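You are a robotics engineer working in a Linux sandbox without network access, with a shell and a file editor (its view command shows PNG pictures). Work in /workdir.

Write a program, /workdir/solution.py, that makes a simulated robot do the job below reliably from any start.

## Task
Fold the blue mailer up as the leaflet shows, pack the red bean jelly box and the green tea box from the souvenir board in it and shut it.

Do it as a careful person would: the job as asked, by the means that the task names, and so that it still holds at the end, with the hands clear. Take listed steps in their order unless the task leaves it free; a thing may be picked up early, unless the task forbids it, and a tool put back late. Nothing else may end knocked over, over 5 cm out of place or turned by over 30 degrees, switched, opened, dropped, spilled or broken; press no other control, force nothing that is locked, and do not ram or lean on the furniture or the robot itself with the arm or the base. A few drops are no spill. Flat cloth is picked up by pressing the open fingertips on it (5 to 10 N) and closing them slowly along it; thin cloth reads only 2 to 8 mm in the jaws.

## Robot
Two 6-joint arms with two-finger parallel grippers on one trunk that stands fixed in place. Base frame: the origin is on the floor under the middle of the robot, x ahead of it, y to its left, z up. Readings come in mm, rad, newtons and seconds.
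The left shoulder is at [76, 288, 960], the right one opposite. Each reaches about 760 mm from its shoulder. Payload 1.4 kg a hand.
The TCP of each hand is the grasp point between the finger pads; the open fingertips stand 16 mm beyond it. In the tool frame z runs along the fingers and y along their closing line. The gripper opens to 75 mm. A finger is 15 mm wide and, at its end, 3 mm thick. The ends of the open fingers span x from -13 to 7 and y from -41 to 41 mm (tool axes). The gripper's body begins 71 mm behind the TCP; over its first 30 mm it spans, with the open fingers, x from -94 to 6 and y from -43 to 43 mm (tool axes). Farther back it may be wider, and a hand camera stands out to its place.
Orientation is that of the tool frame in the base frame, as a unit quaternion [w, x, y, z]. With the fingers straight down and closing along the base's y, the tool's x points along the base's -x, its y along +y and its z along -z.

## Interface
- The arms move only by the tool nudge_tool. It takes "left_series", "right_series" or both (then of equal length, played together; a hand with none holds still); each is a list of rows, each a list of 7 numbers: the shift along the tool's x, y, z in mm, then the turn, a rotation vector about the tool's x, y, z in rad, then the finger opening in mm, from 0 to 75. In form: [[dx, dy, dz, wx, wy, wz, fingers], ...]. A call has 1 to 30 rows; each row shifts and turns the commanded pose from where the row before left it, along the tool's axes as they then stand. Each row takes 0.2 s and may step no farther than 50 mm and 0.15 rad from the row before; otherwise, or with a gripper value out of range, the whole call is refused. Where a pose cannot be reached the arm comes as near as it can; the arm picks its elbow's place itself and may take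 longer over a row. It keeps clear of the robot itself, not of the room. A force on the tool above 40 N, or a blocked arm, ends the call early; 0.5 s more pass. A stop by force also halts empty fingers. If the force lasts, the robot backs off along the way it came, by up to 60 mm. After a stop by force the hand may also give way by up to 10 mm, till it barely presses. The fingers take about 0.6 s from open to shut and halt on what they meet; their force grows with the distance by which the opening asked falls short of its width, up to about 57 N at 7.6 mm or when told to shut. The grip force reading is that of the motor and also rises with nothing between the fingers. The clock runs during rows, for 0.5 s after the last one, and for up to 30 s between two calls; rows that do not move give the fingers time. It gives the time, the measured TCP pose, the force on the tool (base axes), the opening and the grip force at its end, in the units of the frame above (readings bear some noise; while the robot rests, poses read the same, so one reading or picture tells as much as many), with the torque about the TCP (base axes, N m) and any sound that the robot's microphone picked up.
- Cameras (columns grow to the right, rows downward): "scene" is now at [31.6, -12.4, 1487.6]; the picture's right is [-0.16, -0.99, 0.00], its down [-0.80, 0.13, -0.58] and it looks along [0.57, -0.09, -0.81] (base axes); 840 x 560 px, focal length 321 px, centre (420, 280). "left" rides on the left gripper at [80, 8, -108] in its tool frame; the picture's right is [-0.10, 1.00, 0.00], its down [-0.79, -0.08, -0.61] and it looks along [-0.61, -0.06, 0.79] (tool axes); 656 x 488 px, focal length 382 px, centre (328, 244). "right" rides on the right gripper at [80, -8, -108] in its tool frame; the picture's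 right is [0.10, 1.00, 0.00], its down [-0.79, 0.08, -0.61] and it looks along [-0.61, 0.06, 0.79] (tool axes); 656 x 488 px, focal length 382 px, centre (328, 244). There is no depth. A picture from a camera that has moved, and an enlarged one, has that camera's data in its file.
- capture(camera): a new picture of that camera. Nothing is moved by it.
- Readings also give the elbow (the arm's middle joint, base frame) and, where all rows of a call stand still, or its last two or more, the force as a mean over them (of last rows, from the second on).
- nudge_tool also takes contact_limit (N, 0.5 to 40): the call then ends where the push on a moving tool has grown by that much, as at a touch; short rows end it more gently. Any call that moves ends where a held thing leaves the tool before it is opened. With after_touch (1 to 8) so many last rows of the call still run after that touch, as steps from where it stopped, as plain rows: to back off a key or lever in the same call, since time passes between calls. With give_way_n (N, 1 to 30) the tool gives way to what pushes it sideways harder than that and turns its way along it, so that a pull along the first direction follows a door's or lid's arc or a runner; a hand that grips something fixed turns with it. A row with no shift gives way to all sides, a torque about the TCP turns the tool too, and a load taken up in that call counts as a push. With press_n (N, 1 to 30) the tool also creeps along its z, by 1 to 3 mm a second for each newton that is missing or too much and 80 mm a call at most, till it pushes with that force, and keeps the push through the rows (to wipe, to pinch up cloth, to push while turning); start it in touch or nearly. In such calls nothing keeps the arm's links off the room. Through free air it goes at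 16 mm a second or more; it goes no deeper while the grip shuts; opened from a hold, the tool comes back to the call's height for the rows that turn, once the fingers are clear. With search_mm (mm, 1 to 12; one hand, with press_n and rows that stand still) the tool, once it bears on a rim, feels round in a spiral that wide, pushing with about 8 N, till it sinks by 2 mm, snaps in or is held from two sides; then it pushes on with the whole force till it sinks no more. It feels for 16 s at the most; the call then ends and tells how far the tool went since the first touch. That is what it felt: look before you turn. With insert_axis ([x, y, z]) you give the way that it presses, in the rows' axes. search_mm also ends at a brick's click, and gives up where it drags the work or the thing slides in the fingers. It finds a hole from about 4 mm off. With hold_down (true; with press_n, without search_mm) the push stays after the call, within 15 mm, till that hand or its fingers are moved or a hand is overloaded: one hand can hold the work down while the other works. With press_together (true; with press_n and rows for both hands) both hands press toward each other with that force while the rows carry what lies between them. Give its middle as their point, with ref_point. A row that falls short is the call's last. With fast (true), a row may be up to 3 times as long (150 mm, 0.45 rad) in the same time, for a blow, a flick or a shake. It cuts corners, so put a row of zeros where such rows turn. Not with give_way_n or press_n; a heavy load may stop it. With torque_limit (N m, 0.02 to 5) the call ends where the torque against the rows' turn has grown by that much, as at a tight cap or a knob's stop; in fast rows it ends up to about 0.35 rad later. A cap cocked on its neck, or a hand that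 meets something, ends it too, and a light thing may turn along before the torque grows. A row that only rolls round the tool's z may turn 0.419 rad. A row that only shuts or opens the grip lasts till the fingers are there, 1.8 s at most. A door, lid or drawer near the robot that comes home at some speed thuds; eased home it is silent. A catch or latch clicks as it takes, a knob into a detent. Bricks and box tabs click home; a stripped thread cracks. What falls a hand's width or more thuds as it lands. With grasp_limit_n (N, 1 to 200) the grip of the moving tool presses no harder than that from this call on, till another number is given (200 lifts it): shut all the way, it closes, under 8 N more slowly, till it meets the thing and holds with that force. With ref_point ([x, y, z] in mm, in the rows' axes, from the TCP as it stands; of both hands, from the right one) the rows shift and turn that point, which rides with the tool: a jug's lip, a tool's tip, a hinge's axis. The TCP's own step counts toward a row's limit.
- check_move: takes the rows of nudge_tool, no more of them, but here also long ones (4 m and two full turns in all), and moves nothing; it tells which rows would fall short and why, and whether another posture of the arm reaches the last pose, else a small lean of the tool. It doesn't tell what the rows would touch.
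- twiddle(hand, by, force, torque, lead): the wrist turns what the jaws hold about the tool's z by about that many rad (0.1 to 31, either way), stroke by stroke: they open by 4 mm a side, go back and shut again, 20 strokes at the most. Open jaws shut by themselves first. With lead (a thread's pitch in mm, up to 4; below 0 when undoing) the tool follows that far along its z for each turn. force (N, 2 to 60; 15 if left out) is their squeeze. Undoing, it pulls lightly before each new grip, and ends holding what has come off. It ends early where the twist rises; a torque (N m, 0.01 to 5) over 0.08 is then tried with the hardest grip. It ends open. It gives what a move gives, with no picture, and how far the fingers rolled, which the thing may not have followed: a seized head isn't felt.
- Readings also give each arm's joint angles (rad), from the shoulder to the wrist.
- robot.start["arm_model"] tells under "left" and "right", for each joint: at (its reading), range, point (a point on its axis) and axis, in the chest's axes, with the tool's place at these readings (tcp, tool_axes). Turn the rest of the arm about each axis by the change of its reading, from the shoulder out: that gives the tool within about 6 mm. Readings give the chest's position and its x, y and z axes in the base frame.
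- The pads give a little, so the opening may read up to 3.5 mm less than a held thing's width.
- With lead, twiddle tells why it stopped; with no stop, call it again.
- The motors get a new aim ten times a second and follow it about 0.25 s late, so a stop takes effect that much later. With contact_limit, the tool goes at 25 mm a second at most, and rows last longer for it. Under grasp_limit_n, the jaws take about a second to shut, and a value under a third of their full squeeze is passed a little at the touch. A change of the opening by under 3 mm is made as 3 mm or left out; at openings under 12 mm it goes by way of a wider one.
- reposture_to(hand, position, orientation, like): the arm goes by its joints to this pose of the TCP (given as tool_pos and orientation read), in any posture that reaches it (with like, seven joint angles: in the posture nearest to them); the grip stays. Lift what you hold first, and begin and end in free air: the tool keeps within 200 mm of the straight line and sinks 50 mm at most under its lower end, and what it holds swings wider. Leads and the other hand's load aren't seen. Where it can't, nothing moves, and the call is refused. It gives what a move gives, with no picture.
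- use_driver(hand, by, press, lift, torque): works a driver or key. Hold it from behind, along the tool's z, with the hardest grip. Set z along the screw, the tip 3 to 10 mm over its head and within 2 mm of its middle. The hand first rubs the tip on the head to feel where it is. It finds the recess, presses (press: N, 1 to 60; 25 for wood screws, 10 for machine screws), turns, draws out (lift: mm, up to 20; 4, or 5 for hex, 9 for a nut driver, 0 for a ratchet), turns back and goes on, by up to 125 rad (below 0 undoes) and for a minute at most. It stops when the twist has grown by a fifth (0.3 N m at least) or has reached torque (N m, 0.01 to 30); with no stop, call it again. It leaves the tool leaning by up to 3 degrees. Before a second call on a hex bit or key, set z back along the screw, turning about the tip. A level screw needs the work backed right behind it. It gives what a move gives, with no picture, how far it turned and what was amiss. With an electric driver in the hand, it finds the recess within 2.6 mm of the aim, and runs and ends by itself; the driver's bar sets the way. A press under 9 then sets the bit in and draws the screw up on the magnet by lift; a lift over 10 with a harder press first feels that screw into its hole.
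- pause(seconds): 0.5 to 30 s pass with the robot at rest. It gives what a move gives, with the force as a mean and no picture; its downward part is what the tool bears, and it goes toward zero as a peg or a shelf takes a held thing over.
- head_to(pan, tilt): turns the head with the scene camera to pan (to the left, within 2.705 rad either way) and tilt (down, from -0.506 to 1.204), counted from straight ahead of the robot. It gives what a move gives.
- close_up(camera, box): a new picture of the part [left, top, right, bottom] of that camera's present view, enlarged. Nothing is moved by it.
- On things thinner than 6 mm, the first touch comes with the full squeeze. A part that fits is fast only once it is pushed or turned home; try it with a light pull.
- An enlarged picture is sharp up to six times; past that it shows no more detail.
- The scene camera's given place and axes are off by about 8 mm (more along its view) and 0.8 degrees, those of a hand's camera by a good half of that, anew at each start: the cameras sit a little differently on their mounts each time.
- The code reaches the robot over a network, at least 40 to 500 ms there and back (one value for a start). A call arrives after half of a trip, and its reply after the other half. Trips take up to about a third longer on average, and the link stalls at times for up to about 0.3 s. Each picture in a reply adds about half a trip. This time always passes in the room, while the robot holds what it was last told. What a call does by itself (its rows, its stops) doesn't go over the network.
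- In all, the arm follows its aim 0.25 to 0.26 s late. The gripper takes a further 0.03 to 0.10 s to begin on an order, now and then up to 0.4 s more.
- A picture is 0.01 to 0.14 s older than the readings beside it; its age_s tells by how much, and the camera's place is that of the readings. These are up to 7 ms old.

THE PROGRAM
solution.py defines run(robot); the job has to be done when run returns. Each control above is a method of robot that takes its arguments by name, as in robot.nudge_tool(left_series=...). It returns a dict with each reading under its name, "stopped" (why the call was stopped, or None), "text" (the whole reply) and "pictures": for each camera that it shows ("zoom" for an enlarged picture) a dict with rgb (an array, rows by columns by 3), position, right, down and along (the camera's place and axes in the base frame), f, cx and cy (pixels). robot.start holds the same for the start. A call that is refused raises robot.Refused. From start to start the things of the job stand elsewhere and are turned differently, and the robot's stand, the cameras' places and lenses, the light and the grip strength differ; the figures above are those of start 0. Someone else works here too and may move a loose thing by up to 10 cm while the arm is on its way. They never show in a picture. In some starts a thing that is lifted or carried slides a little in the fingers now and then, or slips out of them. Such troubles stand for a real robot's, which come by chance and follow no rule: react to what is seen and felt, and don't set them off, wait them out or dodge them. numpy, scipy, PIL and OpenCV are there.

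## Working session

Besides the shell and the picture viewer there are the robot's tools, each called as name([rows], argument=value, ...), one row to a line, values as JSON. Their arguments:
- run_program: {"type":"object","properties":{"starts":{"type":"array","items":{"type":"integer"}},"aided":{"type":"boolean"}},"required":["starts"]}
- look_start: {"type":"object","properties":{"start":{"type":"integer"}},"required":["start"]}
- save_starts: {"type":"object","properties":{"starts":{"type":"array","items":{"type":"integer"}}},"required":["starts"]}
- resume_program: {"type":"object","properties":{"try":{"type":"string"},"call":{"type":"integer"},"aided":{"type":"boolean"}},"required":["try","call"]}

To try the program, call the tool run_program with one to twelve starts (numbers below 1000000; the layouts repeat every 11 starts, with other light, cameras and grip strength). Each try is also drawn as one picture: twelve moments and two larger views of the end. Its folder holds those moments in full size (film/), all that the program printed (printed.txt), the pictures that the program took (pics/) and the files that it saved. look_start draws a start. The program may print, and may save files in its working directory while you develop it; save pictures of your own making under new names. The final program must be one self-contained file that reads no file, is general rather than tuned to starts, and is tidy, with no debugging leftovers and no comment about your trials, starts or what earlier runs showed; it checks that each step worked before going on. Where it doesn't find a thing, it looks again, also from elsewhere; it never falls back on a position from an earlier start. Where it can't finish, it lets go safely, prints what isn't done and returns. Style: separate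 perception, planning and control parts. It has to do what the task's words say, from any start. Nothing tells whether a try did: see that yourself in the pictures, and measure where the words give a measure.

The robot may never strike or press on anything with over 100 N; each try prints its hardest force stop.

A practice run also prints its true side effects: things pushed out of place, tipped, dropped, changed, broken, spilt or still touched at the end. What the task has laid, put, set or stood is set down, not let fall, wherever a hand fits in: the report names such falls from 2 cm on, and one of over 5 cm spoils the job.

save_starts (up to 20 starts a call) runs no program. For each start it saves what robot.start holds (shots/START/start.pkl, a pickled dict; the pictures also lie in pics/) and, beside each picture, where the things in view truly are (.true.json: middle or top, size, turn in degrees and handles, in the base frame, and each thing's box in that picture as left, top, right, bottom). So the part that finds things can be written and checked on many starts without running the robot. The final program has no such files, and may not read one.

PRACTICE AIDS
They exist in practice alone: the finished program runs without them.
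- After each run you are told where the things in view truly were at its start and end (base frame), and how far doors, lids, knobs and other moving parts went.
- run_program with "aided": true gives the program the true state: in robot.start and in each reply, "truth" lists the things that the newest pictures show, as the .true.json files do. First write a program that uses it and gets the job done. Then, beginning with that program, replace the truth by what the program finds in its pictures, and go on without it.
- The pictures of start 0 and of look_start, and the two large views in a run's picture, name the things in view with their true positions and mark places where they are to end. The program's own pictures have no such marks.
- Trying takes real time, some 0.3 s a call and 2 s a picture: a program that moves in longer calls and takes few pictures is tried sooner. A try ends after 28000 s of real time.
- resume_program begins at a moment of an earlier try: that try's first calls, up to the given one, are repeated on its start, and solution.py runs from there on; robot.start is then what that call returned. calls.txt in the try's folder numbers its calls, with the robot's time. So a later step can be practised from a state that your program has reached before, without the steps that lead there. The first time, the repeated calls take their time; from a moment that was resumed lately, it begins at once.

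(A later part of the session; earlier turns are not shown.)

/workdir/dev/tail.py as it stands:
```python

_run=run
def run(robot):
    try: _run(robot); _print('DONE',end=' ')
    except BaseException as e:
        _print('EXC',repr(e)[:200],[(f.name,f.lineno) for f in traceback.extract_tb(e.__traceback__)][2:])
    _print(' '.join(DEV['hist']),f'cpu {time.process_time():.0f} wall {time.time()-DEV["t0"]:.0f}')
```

```bash
cd /workdir && for s in 22 23 24 25 27 28 29 30 31 32; do echo "$s: $(grep -A4 'STEP raise the flap' runs/083_start$s/log.txt | grep -E 'STEP|grip|roll|STOP' | sed -E 's/STEP raise the flap (\w+): (.).*/|\1 \2/; s/ [rg][xyzw]=[-0-9]+//g; s/ (x|y|yaw)=[-0-9]+//g; s/  (grip|roll) #[0-9]+//; s/  STOP.*\(.*\): the held.*/ LEFT/; s/\[ +/[/; s/ +/ /g' | tr -d '\n' | sed -E 's/(\|\w+ .)+\|/|/g')"; done; sed -n '/^class Arm/,/def read_pose/p' src/30_arm.py | head -60; grep -n -A14 "def push_torques" src/30_arm.py
```

```text
22: |front l [-55 -88 0] g67/9 [-55 -77 22] g61/0 front=10|front l [-55 -87 -2] g65/12 [-57 -75 24] g60/1 front=53|tuck l [-37 258 -1] g61/11 [-38 246 18] g56/4 tuck=48STEP lift the lid: left 8.5 8.5 #126 t=245
23: |front l [-64 -88 -3] g67/14 [-65 -76 21] g62/0 front=6|front l [-61 -91 -4] g68/10  [-62 -77 21] g62/0 front=16|tuck l [-42 257 -6] g67/14 [-45 244 16] g61/0 tuck=52STEP lift the lid: left 6.7 6.7 #127 t=254
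24: |front l [-57 -91 1] g68/8 [-57 -78 24] g61/0 front=16|tuck l [-44 256 -2] g64/7 tilt=0 [-45 247 20] g58/4 tuck=49STEP lift the lid: left 4.8 4.8 #104 t=175
25: |front r [57 -87 -3] g68/16 [54 -76 20] g62/5 front=47|tuck l [-40 258 0] g62/12 [-42 246 16] g57/2 tuck=49STEP lift the lid: left 8.4 8.4 #107 t=203
27: |front l [-60 -90 0] g66/14 [-61 -79 22] g61/0 front=7|front l [-55 -94 -1] g62/8  [-55 -80 23] g60/16 front=52|tuck l [-46 258 -6] g62/11 [-48 248 16] g57/3 tuck=48STEP lift the lid: left 6.3 6.3 #135 t=260
28: |front l [-30 -85 -5] g68/12 [-31 -72 18] g63/2 front=48|tuck l [-3 259 -1] g62/10 [-5 249 21] g56/0 tuck=17STEP lift the lid: left inf inf #89 t=170|front l [-30 -89 -4] g60/11 [-30 -74 18] g59/9 front=62STEP lift the lid: left inf inf #119 t=251
29: |fearL l [-114 -86 -2] g58/11 [-104 -85 19] g52/0 fearL=50|front l [25 -88 -4] g67/12 fearL=38 [27 -77 21] g61/3 front=46|tuck l [-38 257 -4] g64/14 [-41 246 18] g58/2 tuck=49STEP lift the lid: left 5.5 5.5 #128 t=212
30: |fearL l [-114 -84 -1] g58/8 [-106 -85 18] g51/0 fearL=20|front l [-33 -88 -3] g67/11 fearL=26 [-33 -77 20] g62/2 front=45|tuck l [-38 257 -4] g64/11 [-41 245 13] g58/0 tuck=49STEP lift the lid: left 6.8 6.8 #123 t=241
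31: |front l [61 -89 -2] g65/14 [59 -78 21] g60/0 front=7|front l [61 -88 -3] g68/8  [60 -75 20] g60/0 front=16|tuck l [-39 257 -6] g67/15 [-48 242 14] g61/0 tuck=52STEP lift the lid: left 14.9 14.9 #153 t=290
32: |front l [-60 -89 -1] g65/9 [-59 -77 23] g61/6 front=45|tuck l [-41 258 -4] g65/8 [-44 248 17] g57/4 tuck=48STEP lift the lid: left 6.1 6.1 #107 t=183
class Arm:
    """Kinematics of one arm, as read and as it truly stands.

    Joints: azimuth, shoulder, elbow, wrist pitch, wrist yaw, roll (rad).
    """

    LINKS = (20.0, 264.0, 252.3, 73.9)
    FOREARM_BEND = -0.2401
    WRIST_TO_TCP = np.array([44.1, 0, 166.3])
    LOW = np.array([-2.5, -1.53, 0.27, -1.53, -1.53, -2.05])
    HIGH = np.array([2.5, 2.05, 3.05, 1.53, 1.53, 2.05])
    STIFFNESS = np.array([80, 80, 80, 30, 15, 15.0])               # N m / rad
    FRICTION = np.radians([0.22, 0.72, 0.6, 0.42, 0.44, 0.4])      # how far a joint trails its command
    BACKLASH = np.radians([0.14, 0.02, 0.01, 0.02, 0.02, 0.08])
    FLEX = np.radians([0, 0.06, 0.05, 0.45, 0.7, 0])               # per N m of weight
    # Spread of the errors: joint zeros, foot shift, foot tilt, camera shift, camera turn.
    ERROR_SPREAD = np.r_[np.radians([1, 1.5, 1.5, 3, 2, 2]), 8, 5, 5, np.radians([0.6, 0.8]),
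                         5, 4, 6, np.radians([0.4, 0.4, 0.3])]
    # Balls that cover the links, as blends of shoulder, elbow, knuckle, wrist and wrist motor.
    BALLS = np.maximum(0, 1 - np.abs(np.r_[0.3, 0.55, 0.8, np.linspace(1, 2, 6), 2.5, 3, 3.5, 4][:, None] - np.arange(5)))
    UPPER_ARM = slice(0, 4)
    LOWER_ARM = slice(5, None)
    BALL_RADIUS = 35.0

    def __init__(self, hand):
        self.hand = hand
        self.side = 1 if hand == "left" else -1
        self.foot = np.array([60.0, 300 * self.side, 960])
        self.set_errors(np.zeros(len(self.ERROR_SPREAD)))

    def set_errors(self, errors):
        self.errors = errors
        self.misplaced = Frame().turned(from_rotvec([errors[9], errors[10], 0]), self.foot).shifted(errors[6:9])

    def joints(self, reply):
        j, s = reply[self.hand + "_joint angles"], self.side
        return np.array([-s * j[0], j[1], j[3], j[4], s * (j[5] - math.pi / 2), -s * j[6]])

    def chain(self, q):
        """The tool's frame, and a point on each joint's axis with that axis."""
        out = np.array([math.cos(q[0]), math.sin(q[0]), 0])
        across = np.array([-out[1], out[0], 0])

        def way(angle):
            return math.cos(angle) * Z + math.sin(angle) * out

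        pitch = q[1] + q[2] + q[3]
        shoulder = self.foot + self.LINKS[0] * out
        elbow = shoulder + self.LINKS[1] * way(q[1])
        knuckle = elbow + self.LINKS[2] * way(q[1] + q[2] + self.FOREARM_BEND)
        wrist = knuckle + self.LINKS[3] * way(pitch)
        normal = way(pitch - math.pi / 2)
        z = way(pitch) * math.cos(q[4]) + across * math.sin(q[4])
        x = -normal * math.cos(q[5]) - cross(z, normal) * math.sin(q[5])
        R = np.column_stack([x, cross(z, x), z])
        return (Frame(wrist + R @ self.WRIST_TO_TCP, R), np.array([self.foot, shoulder, elbow, knuckle, wrist, wrist]),
                np.array([Z, across, across, across, normal, z]))

    def read_pose(self, q):
101:    def push_torques(self, q, force, at):
102-        """Joint torques (N m) with which the tool's point `at` exerts this force."""
103-        tool, points, axes = self.chain(q)
104-        return np.cross(axes, tool(at) - points) @ force / 1000
105-
106-    def give(self, q, heading):
107-        """How far the links stand from the motors' readings; heading is each joint's last way of moving."""
108-        return self.FLEX * self.weight_torques(q) - self.BACKLASH * heading
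109-
110-    def true_pose(self, q, give=0):
111-        return self.misplaced @ self.read_pose(q + self.errors[:6] + give)
112-
113-    def true_camera(self, q, give, mount):
114-        e = self.errors
115-        return self.true_pose(q, give) @ Frame(mount.p + e[11:14], from_rotvec(e[14:17]) @ mount.R)
```

```bash
cd /workdir && sed -n '/STEP lift/,$p' runs/083_start29/log.txt | grep -E "SAW|STEP" | head -6 | cut -c1-150; grep -E "SAW|STEP|SLIDE" runs/083_start29/log.txt | head -10| cut -c1-150; echo; sed -n '/STEP bend the tuck/,$p' runs/083_start25/log.txt | head -44 | cut -c1-130
```

```text
STEP lift the lid: left 5.5 5.5 #128 t=212
SAW #159 0.96 back=71 tuck=8 
STEP set the front wall upright: right 7.3 7.3 #159 t=280
SAW #186 0.96 back=68 front=34 x=453 y=192 yaw=-16 
STEP set the front wall upright: right -0.3 -0.3 #186 t=337
SAW #215 0.96 front=42 y=204 yaw=-9 
SAW #61 0.82 x=485 y=370 yaw=-76 
STEP raise the flap fearL: left 0.0 0.0 #61 t=87
SAW #76 0.84 fearL=21 y=364 
STEP raise the flap front: left inf inf #76 t=118
  SLIDE [435. 180.] -28
SAW #94 0.88 fearL=37 front=3 wingL=3 x=447 y=174 yaw=-27 
STEP raise the flap front: left 0.0 0.0 #94 t=149
SAW #111 0.88 front=21 wingL=-0 
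STEP raise the flap tuck: left 1.3 1.3 #111 t=183
SAW #128 0.90 tuck=18 wingL=3 

STEP bend the tuck flap: right 5.5 5.5 #782 t=1385
  drift [442.4 104.3 743. ]
  bent #799 [ 28 131 155] g2/55 back=84 lid=-51 rw=173 tuck=97 wingR=98
  open #802 [ 22  59 196] g28/0 back=90 lid=-22 tuck=61
  v #804 [ 23  21 185] g28/0 lid=-10 tuck=79
  v #806 [ 23   7 172] g28/1 lid=-5 tuck=92
  v #808 [ 23   4 163] g28/1 lid=-3 tuck=100
  v #810 [ 22   4 159] g28/1 tuck=106
SAW #837 0.50 lid=9 tuck=42 wingL=98 x=482 ERR x-3 y+38 lid+23 tuck-21
SAW #838 0.14 lid=91 tuck=88 x=555 y=113 yaw=-140 ERR x-15 y+110 yaw-47 lid+105 tuck+26
STEP bend the tuck flap: left -0.2 -0.2 #838 t=1489
  drift [481.  101.9 743. ]
PRINT Trying to bend the tuck flap: the left arm has no free way
SAW #855 0.85 lid=-11 tuck=61 wingL=101 x=445 y=104 yaw=-93 
STEP tuck the lid in: left inf inf #855 t=1536
  SLIDE [450.  45.] -62
  taken #865 [-31 -72  19] g0/42 front=91 gw=-177 gx=450 rw=171 rx=435 x=437 yaw=-96
  there #869 [ 63 -60  32] g0/42 gw=-173 gx=455 gy=129 lid=-14 rw=175 rx=444 ry=63 x=444 y=95 yaw=-92
SAW #875 0.00 bearL=75 lid=-2 outerL=78 tuck=43 wingL=97 wingR=83 x=466 y=99 yaw=-82 ERR y+6 yaw+8 outerL-12
SAW #876 0.73 bearL=90 lid=-11 outerL=90 tuck=61 wingL=102 wingR=98 x=462 yaw=-91 
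STEP tuck the lid in: left inf inf #876 t=1572
  SLIDE [450.  45.] -62
  taken #886 [-32 -72  19] g0/42 gw=-175 gx=464 rw=173 rx=451 x=453 yaw=-94
  there #890 [ 56 -82  28] g0/42 
SAW #896 0.00 bearL=71 lid=-4 outerL=77 topL=96 tuck=47 wingR=86 x=477 y=93 yaw=-81 ERR x+4 y+10 yaw+12 outerL-12
SAW #897 0.74 bearL=90 lid=-11 outerL=90 topL=83 tuck=61 wingR=98 x=469 y=99 yaw=-93 
STEP tuck the lid in: left inf inf #897 t=1610
  SLIDE [450.  45.] -62
  taken #907 [-31 -73  19] g0/42 gw=-177 gx=471 gy=127 rw=171 rx=456 ry=61 x=461 yaw=-96
  there #911 [ 61 -84  32] g0/42 
SAW #917 0.00 lid=-5 tuck=48 wingL=93 wingR=84 x=479 y=88 yaw=-75 ERR x+9 y+4 yaw+21 wingL-8
SAW #918 0.74 lid=-11 tuck=61 wingL=102 wingR=98 y=98 yaw=-96 
STEP tuck the lid in: left inf inf #918 t=1650
  SLIDE [450.  45.] -62
  taken #928 [ 28 -71  19] g0/42 gx=479 rx=464 x=470 y=92
  there #932 [108 -62  20] g0/42 gw=-171 gx=473 gy=119 rw=177 ry=51 y=85 yaw=-90
SAW #938 0.00 innerR=66 outerR=78 topR=66 tuck=57 wingL=87 wingR=48 x=472 yaw=-64 ERR x-11 y-11 yaw+25 wingL-15
SAW #939 0.72 innerR=96 outerR=90 topR=83 tuck=61 wingL=102 wingR=98 x=485 y=89 yaw=-89 
STEP tuck the lid in: left inf inf #939 t=1690
  SLIDE [465.  95.] -55
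  taken #949 [ 15 -74   6] g0/42 gx=482 rx=474 x=480
  there #953 [ 38 -68  16] g0/43 gw=-163 gx=492 gy=122 rw=-176 rx=492 ry=53 x=494 y=88 yaw=-82
SAW #960 0.00 lid=-3 tuck=43 wingL=88 x=513 y=95 yaw=-80 ERR wingL-13
SAW #961 0.54 lid=-12 tuck=62 wingL=102 
```

```bash
cd /workdir && wc -l src/*.py dev/aid.py dev/tail.py dev/e42.py
```

```text
    90 src/10_geometry.py
   150 src/20_mailer.py
   162 src/30_arm.py
   143 src/40_vision.py
    58 src/42_scene.py
    54 src/43_goods.py
   186 src/44_tracker.py
   270 src/45_planning.py
   182 src/50_control.py
    45 src/60_hands.py
   165 src/65_eyes.py
   583 src/70_job.py
   214 src/80_steps.py
   112 dev/aid.py
     7 dev/tail.py
     1 dev/e42.py
  2422 total
```

```bash
cd /workdir && cat src/10_*.py src/20_*.py src/30_*.py
```

```text
import math
import re
from collections import Counter, namedtuple
from contextlib import suppress
from functools import lru_cache
from itertools import product

import cv2
import numpy as np
from scipy.spatial import cKDTree
from scipy.spatial.transform import Rotation

# ---------------------------------------------------------------------------
# Geometry (millimetres; angles in degrees unless they are joint angles)
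# ---------------------------------------------------------------------------
X, Y, Z = np.eye(3)
HANDS = ("left", "right")


class Trouble(Exception):
    """A step cannot be done."""


def unit(v):
    v = np.asarray(v, float)
    return v / math.sqrt(v @ v)


def cross(a, b):
    return np.array([a[1] * b[2] - a[2] * b[1], a[2] * b[0] - a[0] * b[2], a[0] * b[1] - a[1] * b[0]])


def from_rotvec(v):
    return cv2.Rodrigues(np.asarray(v, float))[0]


def to_rotvec(R):
    return Rotation.from_matrix(R).as_rotvec()


def turn(axis, degrees):
    return from_rotvec(unit(axis) * math.radians(degrees))


def turns(axis, degrees):
    return Rotation.from_rotvec(np.outer(degrees, axis), degrees=True).as_matrix()


def axes_from(z, x=None, y=None):
    """Axes with the given z whose x (or y) is nearest to the given direction."""
    z = unit(z)
    if x is None:
        x = cross(y, z)
    x = unit(x - z * np.dot(x, z))
    return np.column_stack([x, cross(z, x), z])


class Frame:
    """A rigid placement: origin p and axes R."""

    def __init__(self, p=(0, 0, 0), R=np.eye(3)):
        self.p, self.R = np.asarray(p, float), R

    def __call__(self, points):
        return np.asarray(points, float) @ self.R.T + self.p

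    def __matmul__(self, other):
        return Frame(self(other.p), self.R @ other.R)

    def local(self, points):
        return (np.asarray(points, float) - self.p) @ self.R

    def inverse(self):
        return Frame(-self.p @ self.R, self.R.T)

    def shifted(self, by):
        return Frame(self.p + by, self.R)

    def turned(self, R, about):
        return Frame(about + R @ (self.p - about), R @ self.R)

    def towards(self, other, share):
        return Frame(self.p + (other.p - self.p) * share, self.R @ from_rotvec(to_rotvec(self.R.T @ other.R) * share))


def placed(point, R, at):
    """The frame with axes R whose own point `at` lies on `point`."""
    return Frame(np.asarray(point, float) - R @ np.asarray(at, float), R)


# ---------------------------------------------------------------------------
# The mailer's cut. Its frame: origin on the table under the middle of the
# floor panel, y towards the lid. Side +1 is the right one (x > 0).
# ---------------------------------------------------------------------------
CARD = 3.0
SPRING = 13.0
RAISED = 14.0
HANDLES = {"front": 0, "tuck": 6, "wingL": 14, "wingR": 14, "fearL": 20, "fearR": 20}        # with what each costs to raise
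SIDES = (1, -1)
SUFFIX = {1: "R", -1: "L"}
Panel = namedtuple("Panel", "parent hinge outward outline")
Card = namedtuple("Card", "points sheets")          # the mailer as an obstacle: points on it, and its panels' frames


def _cut():
    def mirrored(points):
        return [(-x, y) for x, y in points][::-1]

    corner = [(56 + 22 * math.cos(a), 269 + 22 * math.sin(a)) for a in np.linspace(0, math.pi / 2, 5)]
    notch = [(-11 * math.cos(a), -122 + 11 * math.sin(a)) for a in np.linspace(0, math.pi, 7)]
    ear = [(90.5, 60), (139, 60), (142.7, 64), (142.7, 104), (118, 118), (90.5, 120)]
    wing = [(83, 125), (93, 127), (103, 131.5), (113, 139.5), (124, 151.5), (138.4, 171), (138.4, 206), (83, 225.5)]
    cut = {
        "floor": Panel(None, (0, 0), (0, 1), [(-93.4, -56.5), (93.4, -56.5), (93.4, 56.5), (-93.4, 56.5)]),
        "front": Panel("floor", (0, -56.5), (0, -1), [(-90.5, -122), *notch, (90.5, -122), (90.5, -56.5), (-90.5, -56.5)]),
        "back": Panel("floor", (0, 56.5), (0, 1), [(-90.5, 56.5), (90.5, 56.5), (90.5, 122), (-90.5, 122)]),
        "lid": Panel("back", (0, 121.5), (0, 1), [(-83, 122), (83, 122), (83, 232.3), (-83, 232.3)]),
        "tuck": Panel("lid", (0, 231), (0, 1), [(-78, 232.3), (78, 232.3), *corner, *mirrored(corner)]),
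    }
    for side in SIDES:
        s = SUFFIX[side]
        for name, parent, (x, y), outline in (
                ("fear", "front", (89.7, -84), [(x, -y) for x, y in ear][::-1]),
                ("bear", "back", (89.7, 84), ear),
                ("outer", "floor", (93.4, 0), [(93.4, -58), (159, -58), (159, 58), (93.4, 58)]),
                ("top", "outer" + s, (158.2, 0), [(159, -54.2), (164.9, -54), (164.9, 54), (159, 54.2)]),
                ("inner", "top" + s, (164.9, 0), [(164.9, -54), (228.5, -51.2), (228.5, 51.2), (164.9, 54)]),
                ("wing", "lid", (82, 188), wing)):
            cut[name + s] = Panel(parent, (side * x, y), (side, 0), outline if side > 0 else mirrored(outline))
    return cut


PANELS = _cut()
NAMES = list(PANELS)
OUTLINES = {name: np.c_[panel.outline, np.zeros(len(panel.outline))] for name, panel in PANELS.items()}
LENGTH = {name: max(np.subtract(panel.outline, panel.hinge) @ panel.outward) for name, panel in PANELS.items()}
SLOTS = [[(side * 86.4 + dx, y + dy) for dx, dy in ((-2.3, -12), (-2.3, 12), (2.3, 12), (2.3, -12))]
         for side in SIDES for y in (30, -30)]


def inside(outline, points):
    a = np.asarray(outline, float)[:, None]
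    b = np.roll(a, -1, 0)
    x, y = points[None, :, 0], points[None, :, 1]
    crossing = (b[..., 0] - a[..., 0]) * (y - a[..., 1]) / (b[..., 1] - a[..., 1] + 1e-12) + a[..., 0]
    return (((a[..., 1] > y) != (b[..., 1] > y)) & (x < crossing)).sum(0) % 2 == 1


def _edge_samples(step=5.0):
    """Rows of: panel, x, y, outward normal x, y, whether another panel joins there."""
    rows = []
    for k, (name, panel) in enumerate(PANELS.items()):
        for ring in [panel.outline] + (SLOTS if name == "floor" else []):
            for a, b in zip(np.array(ring), np.roll(ring, -1, 0)):
                count = max(1, round(np.linalg.norm(b - a) / step))
                normal = unit([b[1] - a[1], a[0] - b[0]])
                points = a + np.outer((np.arange(count) + 0.5) / count, b - a)
                joined = np.any([inside(p.outline, points + 0.8 * normal) for p in PANELS.values()], 0)
                rows += [(k, *p, *normal, j and ring is panel.outline) for p, j in zip(points, joined)]
    return np.array(rows)


EDGES = _edge_samples()


def _surface_samples(step=14.0):
    samples = {}
    for k, (name, panel) in enumerate(PANELS.items()):
        low, high = np.min(panel.outline, 0), np.max(panel.outline, 0)
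        grid = np.mgrid[low[0] + step:high[0] - 5:step, low[1] + step:high[1] - 5:step].reshape(2, -1).T
        points = np.vstack([grid[inside(panel.outline, grid)], EDGES[EDGES[:, 0] == k, 1:3][::2]])
        samples[name] = np.c_[points, np.zeros(len(points))]
    return samples


SURFACES = _surface_samples()


def rest_angle(top):
    """Where a crease comes to rest after it has been bent this far."""
    return 0.6 * (top - 13)


def strength(name):
    """The moment (N mm) under which a crease gives way; it has bent by SPRING degrees by then."""
    return 1.1 * np.ptp(np.array(PANELS[name].outline) @ np.abs(PANELS[name].outward[::-1]))


class Mailer:
    """The mailer as it stands: its frame and the angle of each crease (0 is flat)."""

    def __init__(self, frame, angles=None):
        self.frame = frame
        self.angles = {name: 0.0 for name in NAMES[1:]} | (angles or {})
        self.panels = {"floor": frame @ Frame([0, 0, CARD / 2])}      # a panel's own z is 0 inside the card
        for name in NAMES[1:]:
            parent, hinge, outward, _ = PANELS[name]
            R = turn([outward[1], -outward[0], 0], self.angles[name])
            self.panels[name] = self.panels[parent] @ Frame().turned(R, np.array([*hinge, 0]))

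    def bent(self, angles):
        return Mailer(self.frame, self.angles | angles)

    def loaded(self, name, point, force):
        """The shape while a force on a panel strains the free creases that carry it."""
        angles = {}
        while (name := PANELS[name].parent) != "floor":
            crease = self.crease(name)
            if name == "lid" or self.angles["outerL"] < 80 and self.angles["outerR"] < 80:
                angles[name] = self.angles[name] + SPRING * cross(point - crease.p, force) @ crease.R[:, 0] / strength(name)
        return self.bent(angles)

    def moved(self, frame):
        return Mailer(frame, self.angles)

    def handles(self):
        """The flaps that stand up far enough from a flat panel to be pinched."""
        return [name for name in HANDLES if self.angles[name] > RAISED and self.crease(name).R[2, 2] > 0.99]

    def outlines(self):
        return [frame(OUTLINES[name]) for name, frame in self.panels.items()]

    def screens(self, eye, point):
        """The outlines of the panels whose planes pass between an eye and a point."""
        return [frame(OUTLINES[name]) for name, frame in self.panels.items() if frame.local(eye)[2] * frame.local(point)[2] < 0]

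    def card(self, without=()):
        sheets = {name: frame for name, frame in self.panels.items() if name not in without}
        return Card(np.vstack([frame(SURFACES[name]) for name, frame in sheets.items()]), sheets)

    def crease(self, name):
        """A crease's frame: its panel turns about x, and lies along y while it is flat."""
        parent, hinge, outward, _ = PANELS[name]
        return self.panels[parent] @ Frame([*hinge, 0], axes_from(Z, y=np.array([*outward, 0.0])))

    def around(self, name, along, radius, angle, under=0.0):
        """The point at a radius and angle from a crease, `along` it, and `under` a panel standing at that angle."""
        return self.crease(name)(np.multiply.outer(along, X) + turn(X, angle) @ [0, radius, -under])


# ---------------------------------------------------------------------------
# Arm model
# ---------------------------------------------------------------------------
class Arm:
    """Kinematics of one arm, as read and as it truly stands.

    Joints: azimuth, shoulder, elbow, wrist pitch, wrist yaw, roll (rad).
    """

    LINKS = (20.0, 264.0, 252.3, 73.9)
    FOREARM_BEND = -0.2401
    WRIST_TO_TCP = np.array([44.1, 0, 166.3])
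    LOW = np.array([-2.5, -1.53, 0.27, -1.53, -1.53, -2.05])
    HIGH = np.array([2.5, 2.05, 3.05, 1.53, 1.53, 2.05])
    STIFFNESS = np.array([80, 80, 80, 30, 15, 15.0])               # N m / rad
    FRICTION = np.radians([0.22, 0.72, 0.6, 0.42, 0.44, 0.4])      # how far a joint trails its command
    BACKLASH = np.radians([0.14, 0.02, 0.01, 0.02, 0.02, 0.08])
    FLEX = np.radians([0, 0.06, 0.05, 0.45, 0.7, 0])               # per N m of weight
    # Spread of the errors: joint zeros, foot shift, foot tilt, camera shift, camera turn.
    ERROR_SPREAD = np.r_[np.radians([1, 1.5, 1.5, 3, 2, 2]), 8, 5, 5, np.radians([0.6, 0.8]),
                         5, 4, 6, np.radians([0.4, 0.4, 0.3])]
    # Balls that cover the links, as blends of shoulder, elbow, knuckle, wrist and wrist motor.
    BALLS = np.maximum(0, 1 - np.abs(np.r_[0.3, 0.55, 0.8, np.linspace(1, 2, 6), 2.5, 3, 3.5, 4][:, None] - np.arange(5)))
    UPPER_ARM = slice(0, 4)
    LOWER_ARM = slice(5, None)
    BALL_RADIUS = 35.0

    def __init__(self, hand):
        self.hand = hand
        self.side = 1 if hand == "left" else -1
        self.foot = np.array([60.0, 300 * self.side, 960])
        self.set_errors(np.zeros(len(self.ERROR_SPREAD)))

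    def set_errors(self, errors):
        self.errors = errors
        self.misplaced = Frame().turned(from_rotvec([errors[9], errors[10], 0]), self.foot).shifted(errors[6:9])

    def joints(self, reply):
        j, s = reply[self.hand + "_joint angles"], self.side
        return np.array([-s * j[0], j[1], j[3], j[4], s * (j[5] - math.pi / 2), -s * j[6]])

    def chain(self, q):
        """The tool's frame, and a point on each joint's axis with that axis."""
        out = np.array([math.cos(q[0]), math.sin(q[0]), 0])
        across = np.array([-out[1], out[0], 0])

        def way(angle):
            return math.cos(angle) * Z + math.sin(angle) * out

        pitch = q[1] + q[2] + q[3]
        shoulder = self.foot + self.LINKS[0] * out
        elbow = shoulder + self.LINKS[1] * way(q[1])
        knuckle = elbow + self.LINKS[2] * way(q[1] + q[2] + self.FOREARM_BEND)
        wrist = knuckle + self.LINKS[3] * way(pitch)
        normal = way(pitch - math.pi / 2)
        z = way(pitch) * math.cos(q[4]) + across * math.sin(q[4])
        x = -normal * math.cos(q[5]) - cross(z, normal) * math.sin(q[5])
        R = np.column_stack([x, cross(z, x), z])
        return (Frame(wrist + R @ self.WRIST_TO_TCP, R), np.array([self.foot, shoulder, elbow, knuckle, wrist, wrist]),
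                np.array([Z, across, across, across, normal, z]))

    def read_pose(self, q):
        return self.chain(q)[0]

    def postures(self, p, R):
        """For true tool poses: joint readings, their margin to the limits (below 0: out of reach), the balls."""
        l0, l1, l2, l3 = self.LINKS
        R = self.misplaced.R.T @ R
        w = self.misplaced.local(p) - R @ self.WRIST_TO_TCP - self.foot
        azimuth = np.arctan2(w[:, 1], w[:, 0])
        out = np.c_[np.cos(azimuth), np.sin(azimuth), np.zeros(len(w))]
        x, y, z = R.transpose(2, 0, 1)
        yaw = np.arcsin(np.clip(z[:, 1] * out[:, 0] - z[:, 0] * out[:, 1], -1, 1))
        pitch = (np.arctan2((z * out).sum(1), z[:, 2]) + 0.5) % (2 * math.pi) - 0.5
        r, h = np.hypot(w[:, 0], w[:, 1]) - l0 - l3 * np.sin(pitch), w[:, 2] - l3 * np.cos(pitch)
        span = np.hypot(r, h)
        bend = np.arccos(np.clip((span * span - l1 * l1 - l2 * l2) / (2 * l1 * l2), -1, 1))
        shoulder = np.arctan2(r, h) - np.arctan2(l2 * np.sin(bend), l1 + l2 * np.cos(bend))
        elbow = bend - self.FOREARM_BEND

        def upright(ahead, up):
            return out * ahead[:, None] + Z * up[:, None]

        normal = upright(-np.cos(pitch), np.sin(pitch))
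        roll = np.arctan2((normal * y).sum(1), -(normal * x).sum(1))
        q = np.c_[azimuth, shoulder, elbow, pitch - shoulder - elbow, yaw, roll] - self.errors[:6]
        margin = np.minimum(np.minimum(q - self.LOW, self.HIGH - q).min(1), (l1 + l2 - 2 - span) / 60)
        corners = [l0 * out, upright(l0 + l1 * np.sin(shoulder), l1 * np.cos(shoulder)), upright(l0 + r, h), w, w + 66 * normal]
        return q, margin, self.misplaced(self.foot + self.BALLS @ np.stack(corners, 1))

    def weight_torques(self, q):
        tool, points, axes = self.chain(q)
        masses = ((1, 1.2, (points[1] + points[2]) / 2), (2, 1.0, (points[2] + points[3]) / 2),
                  (3, 0.45, (points[3] + points[4]) / 2), (4, 0.4, points[4]), (5, 0.7, points[4] + 70 * tool.R[:, 2]))
        torques = np.zeros(6)
        for last, kg, centre in masses:
            lever = centre - points
            torques[:last + 1] += (9.81e-3 * kg * (lever[:, 0] * axes[:, 1] - lever[:, 1] * axes[:, 0]))[:last + 1]
        return torques

    def push_torques(self, q, force, at):
        """Joint torques (N m) with which the tool's point `at` exerts this force."""
        tool, points, axes = self.chain(q)
        return np.cross(axes, tool(at) - points) @ force / 1000

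    def give(self, q, heading):
        """How far the links stand from the motors' readings; heading is each joint's last way of moving."""
        return self.FLEX * self.weight_torques(q) - self.BACKLASH * heading

    def true_pose(self, q, give=0):
        return self.misplaced @ self.read_pose(q + self.errors[:6] + give)

    def true_camera(self, q, give, mount):
        e = self.errors
        return self.true_pose(q, give) @ Frame(mount.p + e[11:14], from_rotvec(e[14:17]) @ mount.R)

    def solve(self, pose):
        """Joint readings at which the tool truly stands at a pose, and their margin to the limits."""
        q, margin = (part[0] for part in self.postures(pose.p[None], pose.R[None])[:2])
        return q - self.FLEX * self.weight_torques(q), margin

    def led_pose(self, pose, force, at):
        """Where the command stands while the tool, at this pose, exerts a force."""
        q = self.solve(pose)[0]
        return self.true_pose(q + self.push_torques(q, force, at) / self.STIFFNESS)


# The gripper in the tool's frame. Sections of a finger: distance from its tip, least x, thickness.
TIP = np.array([0, 0, 16.0])
BALL = np.array([0, 0, 12.0])        # middle of the shut fingertips, which poke like a ball of about 4 mm radius
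FINGER = np.array([(0, -6, 2.5), (30, -33, 7.5), (58, -58, 20), (74, -94, 29), (87, -94, 29)])
FINGER_EDGE = 6.5
FINGER_LINES = np.array([(x, side, z) for side in SIDES for x, z in ((3, 13), (3, -60), (-3, 13), (-66, -58))], float)
BLOCKS = np.array([[(-94, -47, -100), (7, 47, -71)], [(-74, -30, -195), (-14, 30, -100)],
                   [(-14, -12, -135), (70, 12, -105)], [(66, -22, -140), (100, 22, -102)]], float)


def hand_hulls(opening):
    """Corners of the gripper's convex pieces."""
    fingers = [np.array([(x, side * (opening / 2 + y), TIP[2] - back) for back, least, thick in pair
                         for y in (0, thick) for x in (least, FINGER_EDGE)])
               for side in SIDES for pair in zip(FINGER, FINGER[1:])]
    return fingers + [np.array([(x, y, z) for z in block[:, 2] for y in block[:, 1] for x in block[:, 0]])
                      for block in BLOCKS]


def hand_distance(points, opening):
    """About how far points (in the tool's frame) lie outside the gripper."""
    def outside(*excess):
        return np.sqrt(sum(np.maximum(e, 0) ** 2 for e in excess)) + np.minimum(np.maximum.reduce(excess), 0)

    x, y, z = points[..., 0], np.abs(points[..., 1]), points[..., 2]
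    back, across = TIP[2] - z, y - opening / 2
    least, thick = (np.interp(back, FINGER[:, 0], FINGER[:, k]) for k in (1, 2))
    distance = outside(np.maximum(x - FINGER_EDGE, 0.74 * (least - x)), np.maximum(-across, across - thick),
                       np.maximum(-back, back - FINGER[-1, 0]))
    for low, high in BLOCKS:
        distance = np.minimum(distance, outside(np.maximum(low[0] - x, x - high[0]), y - high[1],
                                                np.maximum(low[2] - z, z - high[2])))
    return distance
```

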